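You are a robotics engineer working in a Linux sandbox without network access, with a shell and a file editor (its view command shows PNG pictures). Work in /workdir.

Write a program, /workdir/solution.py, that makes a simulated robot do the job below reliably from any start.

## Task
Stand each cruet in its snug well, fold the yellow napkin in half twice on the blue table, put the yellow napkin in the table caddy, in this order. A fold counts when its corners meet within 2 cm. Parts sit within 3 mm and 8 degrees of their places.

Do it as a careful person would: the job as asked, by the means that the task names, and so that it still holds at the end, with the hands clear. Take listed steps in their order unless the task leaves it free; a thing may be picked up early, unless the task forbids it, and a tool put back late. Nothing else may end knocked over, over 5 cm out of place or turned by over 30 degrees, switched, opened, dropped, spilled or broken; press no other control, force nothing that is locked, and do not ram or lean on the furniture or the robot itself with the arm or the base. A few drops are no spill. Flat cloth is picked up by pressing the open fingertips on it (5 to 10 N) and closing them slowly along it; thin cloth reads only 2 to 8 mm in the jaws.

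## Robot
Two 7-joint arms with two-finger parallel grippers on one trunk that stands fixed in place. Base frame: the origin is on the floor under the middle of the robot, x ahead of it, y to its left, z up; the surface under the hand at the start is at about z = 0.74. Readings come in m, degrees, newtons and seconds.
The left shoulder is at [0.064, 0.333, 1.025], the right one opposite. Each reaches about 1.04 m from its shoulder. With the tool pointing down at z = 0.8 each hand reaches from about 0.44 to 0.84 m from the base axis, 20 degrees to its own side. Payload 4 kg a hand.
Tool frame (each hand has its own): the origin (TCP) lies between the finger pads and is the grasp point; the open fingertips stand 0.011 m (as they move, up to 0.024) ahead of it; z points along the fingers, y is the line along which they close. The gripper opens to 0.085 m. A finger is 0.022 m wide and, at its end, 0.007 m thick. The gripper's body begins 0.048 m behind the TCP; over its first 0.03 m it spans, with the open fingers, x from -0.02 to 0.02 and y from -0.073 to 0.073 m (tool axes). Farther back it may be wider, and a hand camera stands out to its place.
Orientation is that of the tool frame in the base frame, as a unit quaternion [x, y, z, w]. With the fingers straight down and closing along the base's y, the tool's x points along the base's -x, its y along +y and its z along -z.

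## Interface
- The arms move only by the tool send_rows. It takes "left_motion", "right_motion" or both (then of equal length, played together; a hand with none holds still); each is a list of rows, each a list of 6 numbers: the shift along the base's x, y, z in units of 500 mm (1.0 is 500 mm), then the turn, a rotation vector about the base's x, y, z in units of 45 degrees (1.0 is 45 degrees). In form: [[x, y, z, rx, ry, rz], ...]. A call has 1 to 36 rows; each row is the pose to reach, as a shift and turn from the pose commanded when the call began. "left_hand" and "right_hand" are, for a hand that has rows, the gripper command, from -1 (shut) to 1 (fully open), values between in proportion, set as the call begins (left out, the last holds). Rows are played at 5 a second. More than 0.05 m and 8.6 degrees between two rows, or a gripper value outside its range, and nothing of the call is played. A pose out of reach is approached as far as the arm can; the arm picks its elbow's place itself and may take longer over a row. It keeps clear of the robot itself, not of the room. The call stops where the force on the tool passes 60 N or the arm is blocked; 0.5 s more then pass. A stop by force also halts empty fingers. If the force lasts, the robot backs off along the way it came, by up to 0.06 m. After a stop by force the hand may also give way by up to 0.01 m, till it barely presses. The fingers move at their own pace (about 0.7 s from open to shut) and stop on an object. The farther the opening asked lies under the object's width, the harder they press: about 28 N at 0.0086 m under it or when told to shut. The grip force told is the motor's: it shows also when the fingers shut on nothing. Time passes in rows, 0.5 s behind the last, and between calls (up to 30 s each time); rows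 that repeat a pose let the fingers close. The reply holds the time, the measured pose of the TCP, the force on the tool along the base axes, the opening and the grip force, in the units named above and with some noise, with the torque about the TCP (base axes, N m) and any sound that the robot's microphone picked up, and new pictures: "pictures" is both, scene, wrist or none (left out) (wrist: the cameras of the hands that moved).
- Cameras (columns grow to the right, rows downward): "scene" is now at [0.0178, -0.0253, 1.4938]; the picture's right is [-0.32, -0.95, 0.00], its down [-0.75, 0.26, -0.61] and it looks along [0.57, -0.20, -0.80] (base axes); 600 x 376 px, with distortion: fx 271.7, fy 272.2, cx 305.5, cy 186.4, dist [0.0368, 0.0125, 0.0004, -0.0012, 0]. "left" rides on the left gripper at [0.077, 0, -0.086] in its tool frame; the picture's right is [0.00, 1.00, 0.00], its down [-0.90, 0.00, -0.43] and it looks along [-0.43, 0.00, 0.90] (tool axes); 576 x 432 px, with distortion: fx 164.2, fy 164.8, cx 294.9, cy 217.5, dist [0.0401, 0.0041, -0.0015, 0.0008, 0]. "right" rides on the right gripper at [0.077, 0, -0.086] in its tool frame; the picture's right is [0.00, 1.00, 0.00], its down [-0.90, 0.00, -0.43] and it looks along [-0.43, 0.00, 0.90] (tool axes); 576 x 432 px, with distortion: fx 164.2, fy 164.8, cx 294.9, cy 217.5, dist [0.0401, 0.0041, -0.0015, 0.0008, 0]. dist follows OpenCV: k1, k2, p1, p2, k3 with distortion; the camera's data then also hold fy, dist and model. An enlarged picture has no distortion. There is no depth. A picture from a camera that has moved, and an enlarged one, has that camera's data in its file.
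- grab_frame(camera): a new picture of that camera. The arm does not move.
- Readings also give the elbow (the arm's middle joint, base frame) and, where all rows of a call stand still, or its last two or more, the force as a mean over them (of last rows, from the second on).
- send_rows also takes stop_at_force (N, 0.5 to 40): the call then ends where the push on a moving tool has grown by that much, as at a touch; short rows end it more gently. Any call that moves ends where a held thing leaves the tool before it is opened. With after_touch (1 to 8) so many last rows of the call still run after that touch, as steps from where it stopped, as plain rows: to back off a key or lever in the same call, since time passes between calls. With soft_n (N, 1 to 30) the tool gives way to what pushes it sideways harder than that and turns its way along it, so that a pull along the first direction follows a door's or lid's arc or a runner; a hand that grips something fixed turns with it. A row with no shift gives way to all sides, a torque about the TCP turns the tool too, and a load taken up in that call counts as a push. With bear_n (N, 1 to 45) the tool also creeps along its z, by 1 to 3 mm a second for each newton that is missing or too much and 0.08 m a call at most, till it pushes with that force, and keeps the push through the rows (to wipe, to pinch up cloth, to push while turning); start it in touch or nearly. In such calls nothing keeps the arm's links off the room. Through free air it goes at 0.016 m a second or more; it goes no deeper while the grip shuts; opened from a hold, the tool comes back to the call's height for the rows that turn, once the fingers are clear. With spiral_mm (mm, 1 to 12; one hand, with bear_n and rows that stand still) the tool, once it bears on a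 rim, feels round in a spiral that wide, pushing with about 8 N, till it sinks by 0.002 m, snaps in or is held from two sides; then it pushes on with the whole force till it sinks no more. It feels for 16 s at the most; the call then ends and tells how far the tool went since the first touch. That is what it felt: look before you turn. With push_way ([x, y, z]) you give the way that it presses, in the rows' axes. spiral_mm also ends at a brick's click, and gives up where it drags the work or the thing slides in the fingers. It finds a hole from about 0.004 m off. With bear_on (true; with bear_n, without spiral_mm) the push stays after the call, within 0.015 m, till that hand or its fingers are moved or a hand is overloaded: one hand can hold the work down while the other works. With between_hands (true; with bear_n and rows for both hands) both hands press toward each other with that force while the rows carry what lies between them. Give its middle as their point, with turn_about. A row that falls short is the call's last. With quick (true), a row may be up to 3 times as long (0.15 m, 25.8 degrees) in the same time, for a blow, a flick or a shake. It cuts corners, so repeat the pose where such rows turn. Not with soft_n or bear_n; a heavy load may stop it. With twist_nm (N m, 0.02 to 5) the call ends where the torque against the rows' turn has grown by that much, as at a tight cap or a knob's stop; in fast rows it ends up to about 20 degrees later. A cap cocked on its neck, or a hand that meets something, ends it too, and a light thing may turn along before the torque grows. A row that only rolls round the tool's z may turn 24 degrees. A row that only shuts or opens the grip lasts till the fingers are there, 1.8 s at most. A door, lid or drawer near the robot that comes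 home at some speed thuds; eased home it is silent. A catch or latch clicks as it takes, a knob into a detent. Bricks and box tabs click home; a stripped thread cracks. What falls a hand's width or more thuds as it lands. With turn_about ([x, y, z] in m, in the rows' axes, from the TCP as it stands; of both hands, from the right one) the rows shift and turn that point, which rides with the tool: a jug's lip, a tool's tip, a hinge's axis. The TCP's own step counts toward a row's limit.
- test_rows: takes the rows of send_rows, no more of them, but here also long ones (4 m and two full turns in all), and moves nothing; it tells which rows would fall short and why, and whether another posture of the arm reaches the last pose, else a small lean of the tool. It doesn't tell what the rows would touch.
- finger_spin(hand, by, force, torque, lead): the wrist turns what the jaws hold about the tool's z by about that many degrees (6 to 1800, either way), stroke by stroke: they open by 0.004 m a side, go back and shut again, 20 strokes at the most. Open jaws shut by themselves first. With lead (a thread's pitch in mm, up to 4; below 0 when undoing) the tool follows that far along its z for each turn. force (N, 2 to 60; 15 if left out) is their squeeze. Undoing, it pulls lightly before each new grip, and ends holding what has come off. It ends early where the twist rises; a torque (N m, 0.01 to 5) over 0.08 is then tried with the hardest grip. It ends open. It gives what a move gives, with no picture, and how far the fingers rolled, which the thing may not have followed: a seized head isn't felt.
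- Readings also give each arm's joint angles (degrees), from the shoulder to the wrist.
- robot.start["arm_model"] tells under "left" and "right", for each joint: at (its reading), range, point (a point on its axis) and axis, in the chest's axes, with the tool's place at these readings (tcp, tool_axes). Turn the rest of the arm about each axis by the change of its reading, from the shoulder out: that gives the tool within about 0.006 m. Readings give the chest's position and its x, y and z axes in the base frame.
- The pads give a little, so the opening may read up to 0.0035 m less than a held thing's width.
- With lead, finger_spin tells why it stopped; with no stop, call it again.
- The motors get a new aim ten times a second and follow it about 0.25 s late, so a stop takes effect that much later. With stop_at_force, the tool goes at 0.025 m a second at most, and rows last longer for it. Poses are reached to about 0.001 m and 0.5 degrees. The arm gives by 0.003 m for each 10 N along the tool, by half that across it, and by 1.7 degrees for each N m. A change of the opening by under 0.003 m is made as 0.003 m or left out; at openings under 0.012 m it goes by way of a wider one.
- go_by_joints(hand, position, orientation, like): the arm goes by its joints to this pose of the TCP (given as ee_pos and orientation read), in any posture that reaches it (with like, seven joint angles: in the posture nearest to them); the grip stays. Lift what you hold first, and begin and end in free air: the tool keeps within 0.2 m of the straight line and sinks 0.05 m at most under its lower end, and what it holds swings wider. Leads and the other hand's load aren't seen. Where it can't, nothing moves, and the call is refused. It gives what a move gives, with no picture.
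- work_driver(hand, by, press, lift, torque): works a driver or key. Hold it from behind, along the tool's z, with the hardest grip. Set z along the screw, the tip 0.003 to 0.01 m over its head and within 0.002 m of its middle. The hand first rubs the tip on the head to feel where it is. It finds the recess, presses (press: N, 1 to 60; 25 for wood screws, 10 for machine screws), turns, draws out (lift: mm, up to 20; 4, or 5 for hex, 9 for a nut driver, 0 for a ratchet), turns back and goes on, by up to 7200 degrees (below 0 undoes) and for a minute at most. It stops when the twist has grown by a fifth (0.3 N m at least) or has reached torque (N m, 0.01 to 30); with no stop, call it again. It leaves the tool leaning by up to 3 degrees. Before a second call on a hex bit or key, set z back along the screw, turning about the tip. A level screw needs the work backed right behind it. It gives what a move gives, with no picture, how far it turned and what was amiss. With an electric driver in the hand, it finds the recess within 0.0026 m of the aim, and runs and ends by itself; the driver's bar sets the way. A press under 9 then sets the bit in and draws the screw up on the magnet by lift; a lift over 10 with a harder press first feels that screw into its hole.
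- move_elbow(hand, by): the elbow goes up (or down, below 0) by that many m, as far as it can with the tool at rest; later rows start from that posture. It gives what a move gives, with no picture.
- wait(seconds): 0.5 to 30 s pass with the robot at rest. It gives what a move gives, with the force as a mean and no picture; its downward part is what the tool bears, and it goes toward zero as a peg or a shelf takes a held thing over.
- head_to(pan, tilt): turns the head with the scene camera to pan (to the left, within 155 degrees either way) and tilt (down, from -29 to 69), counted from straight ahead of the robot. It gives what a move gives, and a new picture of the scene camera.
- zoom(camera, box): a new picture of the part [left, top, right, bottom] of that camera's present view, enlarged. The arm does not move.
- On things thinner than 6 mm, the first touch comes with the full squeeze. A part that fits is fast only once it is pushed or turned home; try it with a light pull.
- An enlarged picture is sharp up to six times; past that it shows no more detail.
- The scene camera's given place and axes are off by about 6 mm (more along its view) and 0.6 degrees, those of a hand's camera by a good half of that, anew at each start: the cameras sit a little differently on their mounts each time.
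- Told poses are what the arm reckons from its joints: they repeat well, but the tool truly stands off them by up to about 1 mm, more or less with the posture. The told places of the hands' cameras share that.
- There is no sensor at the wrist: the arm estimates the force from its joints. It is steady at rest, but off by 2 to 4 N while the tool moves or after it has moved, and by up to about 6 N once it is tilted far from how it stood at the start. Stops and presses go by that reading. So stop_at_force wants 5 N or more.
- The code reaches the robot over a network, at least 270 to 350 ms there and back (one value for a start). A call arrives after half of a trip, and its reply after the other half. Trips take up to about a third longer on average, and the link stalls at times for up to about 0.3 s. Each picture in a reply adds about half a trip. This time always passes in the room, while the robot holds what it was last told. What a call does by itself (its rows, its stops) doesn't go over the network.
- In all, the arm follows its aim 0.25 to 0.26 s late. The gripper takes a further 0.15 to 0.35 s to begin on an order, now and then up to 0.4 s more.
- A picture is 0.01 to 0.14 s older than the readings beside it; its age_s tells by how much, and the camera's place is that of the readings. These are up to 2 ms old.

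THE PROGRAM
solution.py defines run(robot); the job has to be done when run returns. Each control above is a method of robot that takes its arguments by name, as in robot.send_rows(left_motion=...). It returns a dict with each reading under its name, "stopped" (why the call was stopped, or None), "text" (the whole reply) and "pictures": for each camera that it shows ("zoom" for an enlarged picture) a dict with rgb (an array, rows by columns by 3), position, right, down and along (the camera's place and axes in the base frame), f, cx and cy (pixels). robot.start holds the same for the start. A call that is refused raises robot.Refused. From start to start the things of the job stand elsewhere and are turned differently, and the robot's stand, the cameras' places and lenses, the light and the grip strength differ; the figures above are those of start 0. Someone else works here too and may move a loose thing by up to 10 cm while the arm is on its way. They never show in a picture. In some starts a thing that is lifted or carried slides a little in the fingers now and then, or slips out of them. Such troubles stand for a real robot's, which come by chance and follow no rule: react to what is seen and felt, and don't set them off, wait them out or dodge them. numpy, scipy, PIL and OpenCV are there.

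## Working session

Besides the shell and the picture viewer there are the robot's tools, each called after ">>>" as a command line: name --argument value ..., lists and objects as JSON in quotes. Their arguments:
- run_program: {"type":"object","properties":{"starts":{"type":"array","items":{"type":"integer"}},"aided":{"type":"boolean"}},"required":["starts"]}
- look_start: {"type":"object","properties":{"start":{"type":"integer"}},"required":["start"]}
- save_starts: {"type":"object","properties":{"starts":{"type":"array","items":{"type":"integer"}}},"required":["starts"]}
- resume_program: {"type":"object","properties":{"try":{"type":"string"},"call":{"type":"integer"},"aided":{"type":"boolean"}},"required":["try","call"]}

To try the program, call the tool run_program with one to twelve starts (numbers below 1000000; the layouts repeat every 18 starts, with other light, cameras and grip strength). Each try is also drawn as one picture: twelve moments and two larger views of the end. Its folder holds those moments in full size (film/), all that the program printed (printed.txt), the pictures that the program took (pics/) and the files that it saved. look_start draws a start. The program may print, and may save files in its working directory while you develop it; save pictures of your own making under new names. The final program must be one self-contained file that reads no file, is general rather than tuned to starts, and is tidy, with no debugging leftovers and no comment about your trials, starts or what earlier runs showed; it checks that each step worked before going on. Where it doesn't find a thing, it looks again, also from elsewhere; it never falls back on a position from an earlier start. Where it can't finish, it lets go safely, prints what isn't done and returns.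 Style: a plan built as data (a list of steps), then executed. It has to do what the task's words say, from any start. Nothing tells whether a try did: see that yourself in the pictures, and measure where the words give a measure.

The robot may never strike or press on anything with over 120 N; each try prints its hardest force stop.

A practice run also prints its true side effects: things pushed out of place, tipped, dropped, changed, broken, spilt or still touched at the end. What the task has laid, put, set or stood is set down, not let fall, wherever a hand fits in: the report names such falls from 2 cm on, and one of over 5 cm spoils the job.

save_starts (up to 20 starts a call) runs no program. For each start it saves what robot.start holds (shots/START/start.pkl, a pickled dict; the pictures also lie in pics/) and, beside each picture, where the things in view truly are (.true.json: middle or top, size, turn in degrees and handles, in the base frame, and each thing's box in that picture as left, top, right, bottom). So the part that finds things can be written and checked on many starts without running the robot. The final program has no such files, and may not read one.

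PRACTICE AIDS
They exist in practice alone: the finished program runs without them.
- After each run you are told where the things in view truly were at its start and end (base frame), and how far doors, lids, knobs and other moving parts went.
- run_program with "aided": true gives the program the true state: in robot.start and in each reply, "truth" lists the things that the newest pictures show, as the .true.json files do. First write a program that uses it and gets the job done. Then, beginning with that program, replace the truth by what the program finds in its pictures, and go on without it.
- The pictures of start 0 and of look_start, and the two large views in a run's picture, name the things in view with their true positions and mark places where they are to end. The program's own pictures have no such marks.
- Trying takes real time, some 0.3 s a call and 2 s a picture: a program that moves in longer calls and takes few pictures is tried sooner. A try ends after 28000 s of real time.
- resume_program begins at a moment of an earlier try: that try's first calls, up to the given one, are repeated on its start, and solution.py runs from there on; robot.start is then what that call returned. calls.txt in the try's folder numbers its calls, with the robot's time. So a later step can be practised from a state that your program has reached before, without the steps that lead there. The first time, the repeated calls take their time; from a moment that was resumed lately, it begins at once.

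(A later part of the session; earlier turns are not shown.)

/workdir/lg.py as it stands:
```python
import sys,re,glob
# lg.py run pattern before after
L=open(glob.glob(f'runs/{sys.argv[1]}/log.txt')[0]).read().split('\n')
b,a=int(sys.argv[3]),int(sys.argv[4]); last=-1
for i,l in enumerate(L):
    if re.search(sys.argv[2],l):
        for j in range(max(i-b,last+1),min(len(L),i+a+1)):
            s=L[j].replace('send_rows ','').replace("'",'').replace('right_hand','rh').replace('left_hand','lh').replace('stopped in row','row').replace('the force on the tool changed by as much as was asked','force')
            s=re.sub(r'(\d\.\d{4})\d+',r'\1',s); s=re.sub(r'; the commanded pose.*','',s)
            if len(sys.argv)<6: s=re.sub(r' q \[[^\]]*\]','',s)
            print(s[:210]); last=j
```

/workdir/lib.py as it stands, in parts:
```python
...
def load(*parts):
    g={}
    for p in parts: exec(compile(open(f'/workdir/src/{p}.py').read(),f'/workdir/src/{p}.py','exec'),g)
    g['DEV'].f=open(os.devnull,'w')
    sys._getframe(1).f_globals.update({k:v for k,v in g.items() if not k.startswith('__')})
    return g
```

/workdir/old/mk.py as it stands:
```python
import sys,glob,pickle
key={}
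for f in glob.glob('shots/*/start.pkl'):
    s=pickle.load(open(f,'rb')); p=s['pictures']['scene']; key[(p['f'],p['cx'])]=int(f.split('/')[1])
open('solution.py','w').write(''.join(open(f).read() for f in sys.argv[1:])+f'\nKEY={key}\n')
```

View /workdir/my/a.png

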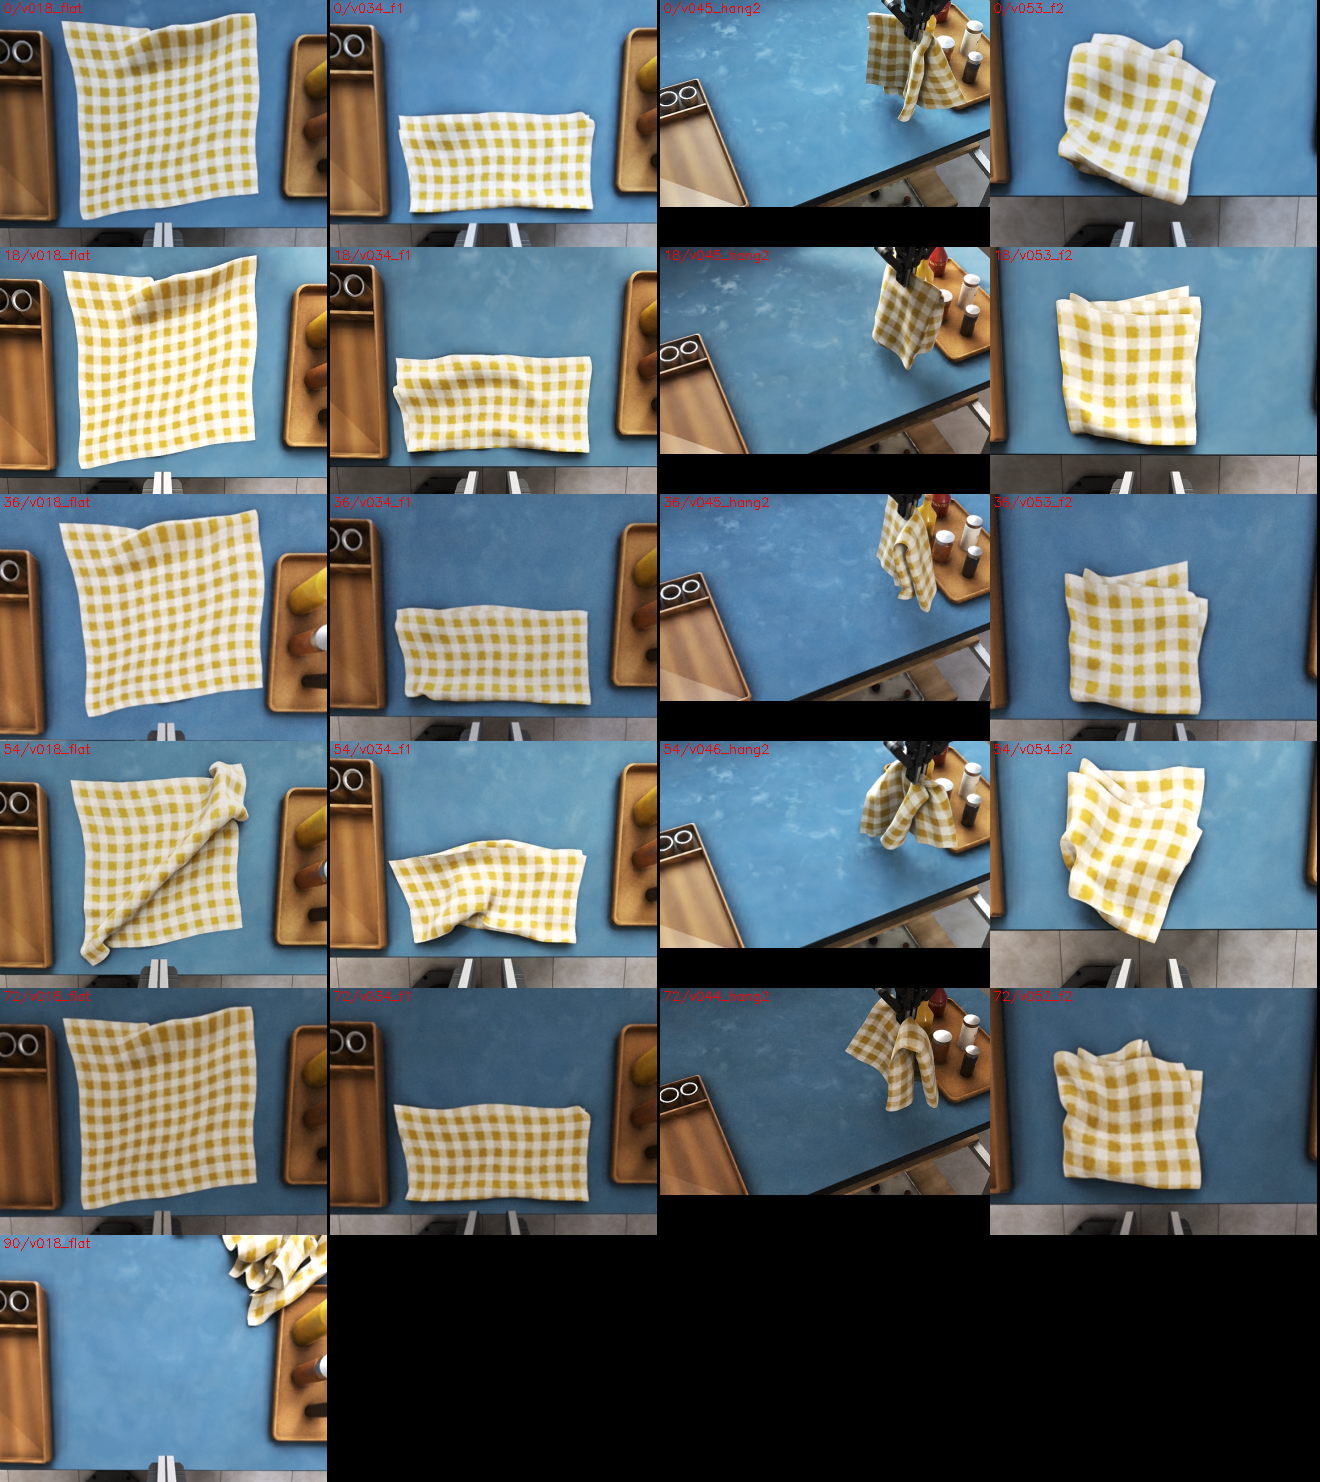

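```bash
cd /workdir; for s in 0 18 36 54 72 90; do python lg.py 019_start$s 'NAP d1' 0 6 | grep -v zoom | cut -c1-250 | sed -n '1p;6p'; grep "NAP flat" runs/019_start$s/log.txt; done; python - <<'E'
import json,glob,numpy as np
seen=set()
for f in sorted(glob.glob('shots/*/pics/*scene*.true.json')+glob.glob('shots/*/*scene*.true.json'),key=lambda f:int(f.split('/')[1])):
    s=int(f.split('/')[1])
    if s%18 in seen: continue
    seen.add(s%18); T=json.load(open(f)); T=T if isinstance(T,list) else T.get('things',T)
    d={}
    for t in T: d.setdefault(t['name'],t)
    c=d['table caddy']; t=d.get('cork tray'); n=d['yellow napkin']; tb=d['blue table']
    R=lambda a:np.array([[np.cos(np.radians(a)),-np.sin(np.radians(a))],[np.sin(np.radians(a)),np.cos(np.radians(a))]])
    box=lambda p,a,w,h:np.array(p[:2])+(np.array([[1,1],[1,-1],[-1,-1],[-1,1]])*[w/2,h/2])@R(a).T
    cb=box(c['centre'],c['yaw'],.3,.3); cb=cb[np.argsort(cb[:,1])[:2]]; cb=cb[np.argsort(cb[:,0])]
    tb_=box(t['centre'],t['yaw'],.17,.26) if t else np.zeros((4,2)); tb_=tb_[np.argsort(-tb_[:,1])[:2]]; tb_=tb_[np.argsort(tb_[:,0])]
    print(s%18,'edge',round(tb.get('top',tb.get('centre'))[0]-.365,3),'cyaw',c['yaw'],'caddy side',(cb*1000).round().astype(int).tolist(),'tray side',(tb_*1000).round().astype(int).tolist(),'c1,c2',(np.array(n['own_corners'])[1:3,:2]*1000).round().astype(int).tolist())
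E
```

```text
NAP d1 [[0.793, -0.174, 0.741], [0.471, -0.162, 0.741], [0.481, -0.495, 0.741], [0.672, -0.465, 0.741]] top 0.773 0.78
14 t 44.8 {bear_n: 7, push_way: [0, 0, -1]} left [0.4925, -0.1837, 0.7649] F [0.2, 0.4, 6.8] gap 0.0 right [0.7865, -0.4613, 0.7664] F [-4.4, -0.2, 9.0] gap 0.0 
NAP flat [[0.789, -0.144, 0.741], [0.456, -0.164, 0.741], [0.504, -0.486, 0.741], [0.768, -0.461, 0.741]] top 0.767 0.86
NAP d1 [[0.793, -0.178, 0.741], [0.47, -0.163, 0.741], [0.483, -0.495, 0.741], [0.67, -0.467, 0.741]] top 0.773 0.78
14 t 45.7 {bear_n: 7, push_way: [0, 0, -1]} left [0.4917, -0.1853, 0.7649] F [-0.8, -1.4, 7.0] gap 0.0 right [0.7986, -0.4733, 0.7666] F [-9.1, 5.9, 6.1] gap 0.0 
NAP flat [[0.787, -0.148, 0.741], [0.456, -0.162, 0.741], [0.509, -0.479, 0.741], [0.774, -0.464, 0.741]] top 0.769 0.84
NAP d1 [[0.792, -0.174, 0.741], [0.471, -0.163, 0.741], [0.473, -0.494, 0.741], [0.671, -0.466, 0.741]] top 0.773 0.79
14 t 44.4 {bear_n: 7, push_way: [0, 0, -1]} left [0.4924, -0.1844, 0.7645] F [0.0, -0.1, 7.0] gap 0.0 right [0.7868, -0.4615, 0.7665] F [-3.0, 0.8, 6.6] gap 0.0 
NAP flat [[0.813, -0.164, 0.741], [0.485, -0.199, 0.741], [0.54, -0.519, 0.741], [0.799, -0.485, 0.741]] top 0.766 0.86
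NAP d1 [[0.796, -0.178, 0.741], [0.467, -0.16, 0.741], [0.48, -0.492, 0.741], [0.667, -0.464, 0.741]] top 0.772 0.78
14 t 45.0 {bear_n: 7, push_way: [0, 0, -1]} left [0.4885, -0.1824, 0.7642] F [2.0, -1.2, 6.2] gap 0.0 right [0.796, -0.4701, 0.7671] F [-5.7, 1.4, 6.4] gap 0.0 
NAP flat [[0.777, -0.166, 0.741], [0.457, -0.191, 0.741], [0.529, -0.469, 0.741], [0.804, -0.454, 0.741]] top 0.786 0.72
NAP d1 [[0.792, -0.174, 0.741], [0.471, -0.161, 0.741], [0.473, -0.493, 0.741], [0.67, -0.464, 0.741]] top 0.773 0.79
14 t 42.8 {bear_n: 7, push_way: [0, 0, -1]} left [0.4916, -0.1821, 0.7648] F [1.9, 1.2, 6.4] gap 0.0 right [0.786, -0.4597, 0.7663] F [-5.8, 1.3, 6.3] gap 0.0 
NAP flat [[0.784, -0.14, 0.741], [0.453, -0.159, 0.741], [0.501, -0.481, 0.741], [0.766, -0.457, 0.741]] top 0.768 0.85
NAP d1 [[0.797, -0.176, 0.741], [0.469, -0.161, 0.741], [0.476, -0.492, 0.741], [0.67, -0.463, 0.741]] top 0.772 0.79
14 t 45.4 {bear_n: 7, push_way: [0, 0, -1]} left [0.4918, -0.1837, 0.7649] F [2.7, -2.4, 7.1] gap 0.0 right [0.7974, -0.4721, 0.7667] F [-6.7, 3.1, 8.8] gap 0.0 
NAP flat [[0.851, -0.34, 0.75], [0.784, -0.439, 0.741], [0.7, -0.476, 0.744], [0.829, -0.583, 0.751]] top 0.788 0.33
0 edge 0.448 cyaw -91.0 caddy side [[457, -120], [757, -126]] tray side [[498, -525], [758, -525]] c1,c2 [[648, -190], [512, -480]]
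1 edge 0.448 cyaw 0.0 caddy side [[537, -101], [837, -101]] tray side [[489, -512], [749, -530]] c1,c2 [[643, -189], [507, -478]]
2 edge 0.398 cyaw -88.0 caddy side [[467, -199], [767, -189]] tray side [[448, -625], [708, -625]] c1,c2 [[508, -310], [450, -620]]
3 edge 0.398 cyaw 12.0 caddy side [[542, -214], [836, -152]] tray side [[476, -606], [734, -637]] c1,c2 [[564, -273], [477, -578]]
4 edge 0.448 cyaw -94.0 caddy side [[506, -60], [805, -81]] tray side [[498, -525], [758, -525]] c1,c2 [[560, -191], [459, -492]]
5 edge 0.398 cyaw -88.0 caddy side [[486, -196], [786, -186]] tray side [[476, -632], [735, -646]] c1,c2 [[531, -298], [422, -596]]
6 edge 0.448 cyaw -177.0 caddy side [[517, -118], [817, -102]] tray side [[0, 0], [0, 0]] c1,c2 [[614, -173], [527, -478]]
7 edge 0.448 cyaw 9.0 caddy side [[576, -110], [873, -63]] tray side [[498, -525], [758, -525]] c1,c2 [[584, -205], [474, -503]]
8 edge 0.448 cyaw -89.0 caddy side [[516, -97], [816, -91]] tray side [[480, -541], [730, -469]] c1,c2 [[578, -238], [584, -543]]
9 edge 0.448 cyaw -92.0 caddy side [[512, -59], [812, -69]] tray side [[0, 0], [0, 0]] c1,c2 [[701, -168], [552, -451]]
10 edge 0.448 cyaw -94.0 caddy side [[462, -144], [761, -165]] tray side [[500, -542], [759, -538]] c1,c2 [[566, -279], [564, -583]]
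11 edge 0.398 cyaw -177.0 caddy side [[476, -200], [776, -184]] tray side [[473, -638], [732, -652]] c1,c2 [[564, -273], [477, -578]]
12 edge 0.448 cyaw -91.0 caddy side [[460, -165], [760, -171]] tray side [[501, -561], [759, -534]] c1,c2 [[615, -223], [527, -528]]
13 edge 0.448 cyaw -176.0 caddy side [[541, -100], [840, -79]] tray side [[487, -589], [737, -517]] c1,c2 [[632, -226], [539, -530]]
14 edge 0.448 cyaw -99.0 caddy side [[502, -108], [799, -155]] tray side [[501, -581], [759, -545]] c1,c2 [[600, -252], [534, -561]]
15 edge 0.448 cyaw 82.0 caddy side [[447, -48], [744, -89]] tray side [[498, -525], [758, -525]] c1,c2 [[615, -173], [527, -478]]
16 edge 0.448 cyaw -94.0 caddy side [[515, -81], [814, -102]] tray side [[472, -609], [713, -511]] c1,c2 [[619, -207], [507, -505]]
17 edge 0.398 cyaw -88.0 caddy side [[473, -194], [773, -184]] tray side [[432, -615], [692, -633]] c1,c2 [[538, -323], [554, -621]]
```

```bash
cd /workdir; ls; ls src runs | head -150; wc -l src/*.py; cat mk.py
```

```text
base.py
lg.py
lib.py
log.txt
m3.py
m4.py
mk.py
mont.py
mont2.py
mv.py
my
old
pics
runs
shots
solution.py
src
start0
t1.py
t2.py
t3.py
t4.py
t5.py
t6.py
t7.py
t8.py
v.py
runs:
002_start1
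003_start0
004_start0
006_start0
006_start18
006_start36
006_start54
006_start72
006_start90
007_start0
007_start18
007_start36
007_start54
007_start72
007_start90
008_start0
008_start18
008_start36
008_start54
009_start0
009_start18
009_start36
009_start54
010_start0
010_start18
010_start36
010_start54
010_start72
010_start90
011_start0
011_start1
011_start2
011_start3
012_start4
012_start7
013_start19
013_start20
013_start21
013_start23
013_start24
013_start26
013_start27
013_start28
013_start29
013_start31
013_start33
013_start35
014_start25
014_start28
014_start29
014_start31
015_start0
015_start18
015_start36
015_start54
015_start72
015_start90
016_start0
016_start18
016_start36
017_start0
017_start18
017_start36
018_start0
018_start18
018_start36
019_start0
019_start18
019_start36
019_start54
019_start72
019_start90

src:
cl.py
core.py
cruets.py
dev.py
main0.py
sight.py
x1.py
x2.py
x3.py
x4.py
   89 src/cl.py
  294 src/core.py
  389 src/cruets.py
   32 src/dev.py
   10 src/main0.py
  286 src/sight.py
  123 src/x1.py
   51 src/x2.py
   29 src/x3.py
   13 src/x4.py
 1316 total
import sys
final='--final' in sys.argv
parts=[open(f'src/{a}.py').read() for a in sys.argv[1:] if not a.startswith('--')]
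s=''.join(parts)
if final: s=''.join(l for l in s.splitlines(True) if not l.rstrip().endswith('#dbg'))
open('solution.py','w').write(s)
compile(s,'solution.py','exec')
```

```bash
cd /workdir; cat src/core.py
```

```text
"""Stand six cruets in their wells, fold the napkin in half twice and lay it in the caddy.

Lengths are in metres and angles in degrees, in the robot's base frame. A pose is a pair of a
position and a rotation. The plan is a list of steps, built in `build_plan` and worked off in `run`.
"""
from collections import namedtuple

import cv2
import numpy as np
from scipy import ndimage
from scipy.optimize import least_squares
from scipy.spatial.transform import Rotation

TABLE_Z = 0.74
UP = np.array([0.0, 0.0, 1.0])
HANDS = ("left", "right")
FULL_GAP = 0.085
WRIST_TO_TCP = 0.3095
WRIST_REACH = 0.70
HAND_CAMERA = np.array([0.077, 0.0, -0.086])
FREE_Z = 0.93


class Failure(Exception):
    """A step did not work; the message tells what was seen or felt."""


# ---------------------------------------------------------------- geometry

def heading(angle):
    """Level unit vector (or vectors) at `angle` from the base's x axis."""
    a = np.radians(angle)
    return np.stack([np.cos(a), np.sin(a), np.zeros_like(a)], -1)


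def angle_of(v):
    return float(np.degrees(np.arctan2(v[1], v[0])))


def wrap(angle):
    return (angle + 180.0) % 360.0 - 180.0


def norm(v):
    return np.linalg.norm(v, axis=-1)


def unit(v):
    return v / np.maximum(norm(v), 1e-12)[..., None]


def at_height(p, z):
    return np.array([p[0], p[1], z], float)


def tool(yaw, tilt, roll=180.0):
    """Fingers down, leaning by `tilt` toward `yaw`; with roll 180 the camera leads."""
    return Rotation.from_euler("ZYZ", [yaw, 180.0 - tilt, roll], degrees=True)


def raised(pose, z):
    """The pose, lifted to height z if it is lower."""
    return at_height(pose[0], max(z, pose[0][2])), pose[1]


def viewpoint(target, distance, yaw, tilt, roll=180.0):
    """The pose in which a hand's camera sees `target` well clear of the fingers."""
    turn = tool(yaw, tilt, roll)
    return target - turn.apply(HAND_CAMERA + UP * distance), turn


def tip_reach(gap):
    """How far the fingertips stand ahead of the TCP at this opening."""
    return 0.024 - 0.013 * (gap / FULL_GAP) ** 2


# ---------------------------------------------------------------- pictures

class View:
    """An enlarged, distortion-free picture with its pinhole camera."""

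    def __init__(self, rgb, origin, axes, focal, centre):
        self.rgb, self.origin, self.axes, self.focal, self.centre = rgb, origin, axes, focal, centre

    def corrected(self, error):
        """The same picture with the camera shifted by error[:3] and turned by error[3:]."""
        axes = Rotation.from_rotvec(error[3:]).as_matrix() @ self.axes
        return View(self.rgb, self.origin + error[:3] @ self.axes, axes, self.focal, self.centre)

    def coarse(self, point, cell):
        """The picture shrunk until a pixel is at least `cell` wide at the distance of `point`."""
        scale = min(1.0, norm(point - self.origin) / self.focal / cell)
        rgb = cv2.resize(self.rgb, None, fx=scale, fy=scale, interpolation=cv2.INTER_AREA)
        return View(rgb, self.origin, self.axes, self.focal * scale, (self.centre + 0.5) * scale - 0.5)

    def pixels(self, points):
        d = (points - self.origin) @ self.axes.T
        return self.centre + self.focal * d[..., :2] / np.maximum(d[..., 2:], 1e-3)

    def inside(self, pixels, margin=2):
        size = np.array(self.rgb.shape[1::-1])
        return np.all((pixels >= margin) & (pixels < size - margin), -1)

    def on_plane(self, pixels, z):
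        """Where the rays through these pixels meet the level plane at height z."""
        x = (pixels - self.centre) / self.focal
        rays = np.concatenate([x, np.ones_like(x[..., :1])], -1) @ self.axes
        return self.origin + rays * (z - self.origin[2]) / rays[..., 2:]


def sample(image, pixels):
    """Values of an image at a two-dimensional array of pixel places."""
    return cv2.remap(image, pixels.astype(np.float32), None, cv2.INTER_LINEAR, borderMode=cv2.BORDER_REPLICATE)


# ---------------------------------------------------------------- the robot

class Arm:
    """Kinematics of one arm, from the robot's own model of it."""

    def __init__(self, start, hand):
        model, chest = start["arm_model"][hand], np.array(start["chest position"])
        self.side = 1 if hand == "left" else -1
        self.home = np.radians(model["at"])
        self.limits = np.array(model["range"])
        self.points = np.array(model["point"]) + chest
        self.axes = unit(np.array(model["axis"]))
        self.tcp = np.array(model["tcp"]) + chest
        self.frame = Rotation.from_matrix(np.array(model["tool_axes"]).T).as_matrix()
        self.shoulder = self.points[1]

    def bearing(self, point):
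        return angle_of(point - self.shoulder)

    def stretch(self, pose):
        """Distance of the wrist from the shoulder at this pose."""
        return norm(pose[0] - pose[1].apply(UP * WRIST_TO_TCP) - self.shoulder)

    def forward(self, joints):
        turn, shift, points, axes = np.eye(3), np.zeros(3), [], []
        for point, axis, change in zip(self.points, self.axes, joints - self.home):
            points.append(turn @ point + shift)
            axes.append(turn @ axis)
            step = cv2.Rodrigues(axes[-1] * change)[0]
            turn, shift = step @ turn, step @ (shift - points[-1]) + points[-1]
        return turn @ self.tcp + shift, turn @ self.frame, np.array(points), np.array(axes)

    def swivel(self, points):
        """How far the elbow leans outward from straight above the shoulder-wrist line."""
        line = unit(points[5] - points[1])
        aside = unit(np.cross(UP, line))
        elbow = points[3] - points[1]
        return self.side * np.arctan2(elbow @ aside, elbow @ np.cross(line, aside))

    def solve(self, pose, swivel=20.0):
        """Joint angles for a pose with the elbow up, or None if there are none within the limits."""
        goal, frame, lean = pose[0], pose[1].as_matrix(), np.radians(swivel)
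        toward = np.radians(self.bearing(goal - frame[:, 2] * WRIST_TO_TCP))
        joints = np.array([-self.side * toward - lean, 0.8, -lean, 1.3, lean, 0.9, 0.0])
        _, now, _, axes = self.forward(joints)
        d = now.T @ frame
        joints[6] = np.arctan2(d[1, 0] - d[0, 1], d[0, 0] + d[1, 1]) * np.sign(axes[6] @ now[:, 2])
        for _ in range(30):
            tcp, now, points, axes = self.forward(joints)
            turn = cv2.Rodrigues(frame @ now.T)[0].ravel()
            miss = np.r_[goal - tcp, 0.3 * turn, 0.1 * (lean - self.swivel(points))]
            if np.abs(miss).max() < 5e-4:
                angles = wrap(np.degrees(joints))
                free = (angles > self.limits[:, 0] + 4) & (angles < self.limits[:, 1] - 4)
                return angles if free.all() else None
            slopes = np.vstack([np.cross(axes, tcp - points).T, 0.3 * axes.T, np.zeros(7)])
            for i in range(4):
                moved = points.copy()
                moved[i + 1:] += 1e-4 * np.cross(axes[i], points[i + 1:] - points[i])
                slopes[6, i] = 1e3 * (self.swivel(moved) - self.swivel(points))
            step = np.linalg.solve(slopes.T @ slopes + 1e-5 * np.eye(7), slopes.T @ miss)
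            joints = joints + step * min(1.0, 0.4 / np.abs(step).max())
        return None


class Rig:
    """The robot with its latest readings: moves in base coordinates, and calibrated views."""

    def __init__(self, robot):
        self.robot, self.state = robot, robot.start
        self.arms = {hand: Arm(robot.start, hand) for hand in HANDS}
        self.lenses = {name: self.view_of(picture) for name, picture in robot.start["pictures"].items()}
        self.start_poses = {hand: self.pose(hand) for hand in HANDS}
        self.camera_errors = {name: np.zeros(6) for name in self.lenses}

    @staticmethod
    def view_of(picture):
        axes = np.array([picture["right"], picture["down"], picture["along"]], float)
        return View(picture["rgb"], np.array(picture["position"], float), axes, picture["f"],
                    np.array([picture["cx"], picture["cy"]]))

    def call(self, name, **arguments):
        reply = getattr(self.robot, name)(**arguments)
        if "left_ee_pos" in reply:
            self.state = reply
        DEV.called(self, name, arguments, reply)  #dbg
        return reply

    def pose(self, hand):
        return np.array(self.state[hand + "_ee_pos"]), Rotation.from_quat(self.state[hand + "_orientation"])

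    def gap(self, hand):
        return self.state[hand + "_finger_gap"]

    def follow(self, paths, step=0.045, grip=None, hold=1, **options):
        """Lead the hands together through their poses; returns why the robot stopped, if it did."""
        rows = {hand: [self.pose(hand)] for hand in paths}
        for goals in zip(*paths.values()):
            legs = [(rows[hand][-1], p - rows[hand][-1][0], (r * rows[hand][-1][1].inv()).as_rotvec())
                    for hand, (p, r) in zip(paths, goals)]
            count = int(max(max(norm(shift) / step, np.degrees(norm(turn)) / 7.5) for _, shift, turn in legs)) + 1
            for hand, ((p, r), shift, turn) in zip(paths, legs):
                rows[hand] += [(p + shift * k / count, Rotation.from_rotvec(turn * k / count) * r)
                               for k in range(1, count + 1)]
        rows = {hand: poses[1:] + poses[-1:] * hold for hand, poses in rows.items()}
        for first in range(0, len(next(iter(rows.values()))), 36):
            arguments = dict(options)
            for hand, poses in rows.items():
                p0, r0 = self.pose(hand)
                arguments[hand + "_motion"] = [
                    np.r_[(p - p0) / 0.5, (r * r0.inv()).as_rotvec(degrees=True) / 45].tolist()
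                    for p, r in poses[first:first + 36]]
                if grip is not None:
                    arguments[hand + "_hand"] = float(np.clip(2 * grip / FULL_GAP - 1, -1, 1))
            stopped = self.call("send_rows", **arguments)["stopped"]
            if stopped:
                return stopped
        return None

    def move(self, hand, *poses, **options):
        return self.follow({hand: poses}, **options)

    def shift(self, hand, by, **options):
        p, r = self.pose(hand)
        return self.move(hand, (p + by, r), **options)

    def grip(self, hand, gap):
        return self.shift(hand, np.zeros(3), grip=gap, hold=0)

    def arrived(self, hand, pose, within=0.005):
        p, r = self.pose(hand)
        return norm(p - pose[0]) < within and np.degrees((r * pose[1].inv()).magnitude()) < 4

    def swing(self, hand, pose):
        """Rise into free air, go by the joints into the posture with the elbow up, and come down."""
        if self.pose(hand)[0][2] < FREE_Z - 0.02:
            self.move(hand, raised(self.pose(hand), FREE_Z), hold=0)
        above = raised(pose, FREE_Z)
        for swivel in (20, 0, 40, -20):
            joints = self.arms[hand].solve(above, swivel)
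            if joints is None:
                continue
            try:
                self.call("go_by_joints", hand=hand, position=above[0].tolist(),
                          orientation=above[1].as_quat().tolist(), like=joints.tolist())
                break
            except self.robot.Refused:
                DEV.log("refused swing", swivel)  #dbg
                continue
        if not self.arrived(hand, pose):
            self.move(hand, above, pose)
        return self.arrived(hand, pose, 0.02)

    def turn_head(self, point):
        sight = point - self.lenses["scene"].origin
        tilt = float(np.degrees(np.arctan2(-sight[2], norm(sight[:2]))))
        reply = self.call("head_to", pan=angle_of(sight), tilt=min(tilt, 68.0))
        self.lenses["scene"] = self.view_of(reply["pictures"]["scene"])

    def camera(self, name):
        """The whole view of a camera from where it is now, without a picture."""
        lens = self.lenses[name]
        if name not in HANDS:
            return lens
        (p0, r0), (p, r) = self.start_poses[name], self.pose(name)
        turn = r * r0.inv()
        return View(lens.rgb, p + turn.apply(lens.origin - p0), turn.apply(lens.axes), lens.focal, lens.centre)

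    def look(self, name, point, radius):
        """An enlarged picture of what lies within `radius` of a point."""
        whole = self.camera(name)
        size = np.array(whole.rgb.shape[1::-1])
        corners = whole.pixels(point + radius * np.vstack([heading(np.arange(0, 360, 45)), UP * 0.5]))
        low, high = corners.min(0), corners.max(0)
        half = size / 2 * np.clip(((high - low) / size).max(), 1 / 6, 1)
        middle = np.clip((low + high) / 2, half, size - half)
        box = np.r_[middle - half, middle + half].round().astype(int).tolist()
        picture = self.call("zoom", camera=name, box=box)["pictures"]["zoom"]
        return self.view_of(picture).corrected(self.camera_errors[name])
```

```bash
cd /workdir; cat src/cl.py; cat src/x4.py; cat src/dev.py
```

```text
import re
def start_no(): return int(re.findall(r'start(\d+)', os.getcwd())[-1])
def corners(): return np.array(DEV.T['yellow napkin']['own_corners'])
def snap(job, tag, cam='scene', r=0.27):
    DEV.tag = tag; job.rig.look(cam, np.array([0.63, -0.33, 0.78]), r)
    n = DEV.T['yellow napkin']; DEV.log('NAP', tag, n['own_corners'], 'top', n['top_z'], n['lies_open']); return corners()
def top(job, tag, P=None, d=0.33):
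    P = corners().mean(0) if P is None else P
    park(job, 'left'); job.rig.swing('right', viewpoint(at_height(P, 0.74), d, 0, 20))
    DEV.tag = tag; job.rig.look('right', at_height(P, 0.74), 0.22 * d / 0.33)
    n = DEV.T['yellow napkin']; DEV.log('NAP', tag, n['own_corners'], 'top', n['top_z'], n['lies_open']); return corners()
def tips(point, height, ridge, lean, sway=0.0, gap=0.0, roll=180, z0=TABLE_Z):
    turn = Rotation.from_rotvec(heading(ridge) * np.radians(sway)) * tool(ridge, lean, roll)
    axes = turn.as_matrix()
    return at_height(point, z0 + height + 0.011 * abs(axes[2, 0])) - axes[:, 2] * tip_reach(gap), turn
def least_lean(job, hand, point, height, ridge, sway=0, least=0, lim=0.69):
    for lean in range(least, 60):
        if job.rig.arms[hand].stretch(tips(point, height, ridge, lean, sway)) < lim: break
    return lean
DOWN = dict(push_way=[0, 0, -1])
def still(job, hands, **k): return job.rig.follow({h: [job.rig.pose(h)] for h in hands}, **k)
def backed(pose, z):
    along = pose[1].apply(UP)
    return pose[0] + along * (z - pose[0][2]) / along[2], pose[1]
def check(job, poses, tag=''):
    for h, p in poses.items():
        if not job.rig.arrived(h, p, 0.008):
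            why = [l for l in job.rig.state['text'].split('\n') if 'row' in l]
            DEV.log('SHORT', tag, h, mm(job.rig.pose(h)[0] - p[0]), why); raise Failure(f'short {tag} {h} {mm(job.rig.pose(h)[0] - p[0])} {why}')
def approach(job, poses, g):
    rig = job.rig
    if 'left' not in poses: park(job, 'left')
    for h in ('right', 'left'):
        if h in poses: rig.swing(h, backed(poses[h], FREE_Z))
    rig.follow({h: [raised(backed(p, 0.80), 0.81), raised(p, p[0][2] + 0.025), p] for h, p in poses.items()}, grip=g, hold=2)
    check(job, poses, 'approach')
def leave(job, hands):
    rig = job.rig
    rig.follow({h: [raised(rig.pose(h), 0.80), backed(raised(rig.pose(h), 0.80), FREE_Z)] for h in hands}, hold=0, step=0.035)
def drag(job, moves, N=5):
    """moves: {hand: (P, Q, ridge)}"""
    rig = job.rig; A = {}; B = {}
    for h, (P, Q, ridge) in moves.items():
        lean = max(least_lean(job, h, X, 0.03, ridge) for X in (P, Q))
        A[h] = tips(P, 0.003, ridge, lean); B[h] = at_height(Q - P, 0)
    approach(job, A, 0)
    still(job, A, bear_n=N, **DOWN)
    rig.follow({h: [(rig.pose(h)[0] + B[h], rig.pose(h)[1])] for h in A}, step=0.012, hold=0, bear_n=N, **DOWN)
    leave(job, A)
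def pinch(job, poses, g, N=7):
    rig = job.rig
    approach(job, poses, g)
    still(job, poses, bear_n=N, hold=2, **DOWN)
    for gap in np.linspace(g, 0, int(np.ceil(g / 0.015)) + 1)[1:]:
        still(job, poses, bear_n=N, grip=gap, **DOWN)
    rig.follow({h: [(rig.pose(h)[0] + UP * 0.03, rig.pose(h)[1])] for h in poses}, step=0.01, grip=0, hold=0)
    DEV.log('GAPS', [rig.gap(h) for h in poses])
def run(robot):
    try: trial(robot)
    except Failure as e: print('FAILED', e)
def mm(v): return (np.array(v) * 1000).round().astype(int).tolist()
def spread(c): return mm(max(norm(a - b) for a in c for b in c)), mm(max(norm((a - b)[:2]) for a in c for b in c))
X, Y = heading(0), heading(90)
class Hold:
    def __init__(s, job, P, ridge, lean, g, h=0.004, N=7):
        s.job, s.lean, s.ridge = job, lean, ridge; s.M = at_height(np.mean(list(P.values()), 0), 0)
        s.off = {k: (p - s.M)[:2] @ heading(ridge)[:2] for k, p in P.items()}
        pinch(job, {k: tips(P[k], h, ridge, lean[k], gap=g) for k in P}, g, N)
    def go(s, pts, z0=TABLE_Z, **kw):
        w = [{k: tips(at_height(m, 0) + heading(u) * o, ht, u, s.lean[k], sway, z0=z0) for k, o in s.off.items()} for m, ht, u, sway in pts]
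        s.job.rig.follow({k: [q[k] for q in w] for k in s.off}, **kw); check(s.job, w[-1], 'hold')
    def release(s, d, g=0.02):
        rig = s.job.rig; still(s.job, s.off, grip=g, hold=2)
        rig.follow({h: [(rig.pose(h)[0] + d * 0.02 + UP * 0.03, rig.pose(h)[1])] for h in s.off}, step=0.012, hold=0); leave(s.job, s.off)
def flatten(job, far=0.42):
    c = snap(job, 'start')
    drag(job, {'right': (c[1] - X * 0.016 - Y * 0.025, np.array([0.46, -0.19, 0]), 0)}); c = snap(job, 'd1')
    P = c[3] + Y * 0.025; H = c[1] + X * 0.02 - Y * 0.02
    drag(job, {'left': (H, H, -50), 'right': (P, H + heading(-43) * far, 0)}, N=7); return top(job, 'flat')
def fold1(job, c, g=0.04, sway=15):
    e = unit(at_height(c[1] - c[2], 0))
    ML = c[1] + unit(c[0] - c[1]) * 0.167; MR = c[2] + unit(c[3] - Y * 0.02 - c[2]) * 0.167
    P = {'left': ML - e * 0.025, 'right': MR + e * 0.025}; ridge = angle_of(MR - ML)
    H = Hold(job, P, ridge, {'left': least_lean(job, 'left', P['left'], 0.06, ridge), 'right': 5}, g)
    E = np.array([0.48, -0.32, 0]); d = -X
    H.go([(H.M, 0.09, ridge, 8), (H.M, 0.175, ridge, 20), (E - d * 0.21, 0.175, -90, 30)], step=0.015, hold=4)
    H.go([(E - d * 0.17, 0.135, -90, 30), (E - d * 0.025, 0.025, -90, sway), (E, 0.012, -90, sway)], step=0.012, hold=2)
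    H.release(d); c = top(job, 'f1'); print('fold1', mm(c[0] - c[1]), mm(c[3] - c[2]), 'len', mm(norm(c[1] - c[2])), mm(norm(c[0] - c[3]))); return c

def trial(robot):
    job = Job(robot); rig = job.rig; DEV.truth(robot.start); k = start_no() // 18
    dep, g, N = [(0.08, 0.07, 7), (0.06, 0.07, 7), (0.04, 0.07, 7), (0.08, 0.085, 10), (0.06, 0.055, 10), (0.025, 0.07, 10)][k]
    park(job, 'left'); rig.turn_head(np.array([0.6, -0.3, 0.74]))
    c = fold1(job, flatten(job, [0.41, 0.43][k % 2]))
    A, B = (c[0] + c[1]) / 2, (c[2] + c[3]) / 2; e = unit(at_height(A - B, 0)); M = (A + B) / 2
    n = heading(angle_of(e) + 90); ridge = angle_of(-n); Pm = M + n * dep
    H = Hold(job, {'right': Pm}, ridge, {'right': 0}, g, 0.006, N); E = Pm + e * 0.08; d = e
    H.go([(Pm, 0.175, ridge, 0), (E - d * 0.21, 0.175, ridge, 0)], step=0.015, hold=4); c = snap(job, 'hang2'); print('hang2', rig.gap('right'), mm(c - rig.pose('right')[0]))
    H.go([(E - d * 0.17, 0.13, ridge, 0), (E - d * 0.025, 0.03, ridge, -25), (E, 0.018, ridge, -25)], step=0.012, hold=2); snap(job, 'laid2')
    H.release(d, 0.025)
    c = top(job, 'f2', E - d * 0.08, 0.25); print('fold2', spread(c), mm(c - c.mean(0)))

import pickle, os
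np.set_printoptions(precision=4, suppress=True, linewidth=200)
class Dev:
    def __init__(s): s.f=None; s.T={}; s.n=0; s.tag=''; s.last=None
    def log(s,*a):
        if s.f is None: s.f=open('log.txt','w')
        print(*a,file=s.f,flush=True)
    def truth(s,r):
        for t in r.get('truth') or []:
            if 'centre' in t: s.T[t['name']]=t
    def off(s,c,st):
        t=s.T.get(c.name+' cruet')
        return '' if t is None else f"err {((st.foot+st.axis*c.height/2-t['centre'])*1000).round(1)}"
    def called(s,rig,name,args,r):
        s.n+=1; s.truth(r)
        if name=='zoom':
            p=dict(r['pictures']['zoom']); p['rgb']=cv2.imencode('.png',p['rgb'][...,::-1])[1]
            pickle.dump(dict(pic=p,cam=args['camera'],tag=s.tag,err=rig.camera_errors[args['camera']].copy(),truth=r.get('truth'),
                state={k:v for k,v in rig.state.items() if k not in('pictures','text','truth','arm_model')}),open(f'v{s.n:03d}_{s.tag}.pkl','wb'))
            s.log(s.n,'zoom',args['camera'],s.tag); return
        hs=[h for h in HANDS if h+'_motion' in args or args.get('hand')==h]
        st=rig.state
        s.log(s.n,name,'t',st['time'],{k:v for k,v in args.items() if 'motion' not in k and k not in('position','orientation','like')},
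              *[f"{h} {st[h+'_ee_pos']} F {st[h+'_contact_force']} gap {st[h+'_finger_gap']} q {[round(x) for x in st[h+'_joint angles']]}" for h in hs],'STOP '+r['stopped'] if r.get('stopped') else '')
        extra=[l for l in r.get('text','').split('\n') if l.strip() and not l.startswith(('left','right','time','chest','head','truth','stopped'))]
        if extra: s.log('     ',' | '.join(extra)[:400])
DEV=Dev()
def load_view(f,corrected=True):
    d=pickle.load(open(f,'rb')); p=dict(d['pic']); p['rgb']=np.ascontiguousarray(cv2.imdecode(p['rgb'],1)[...,::-1])
    v=Rig.view_of(p); v=v.corrected(d['err']) if corrected else v
    v.d=d; return v
```

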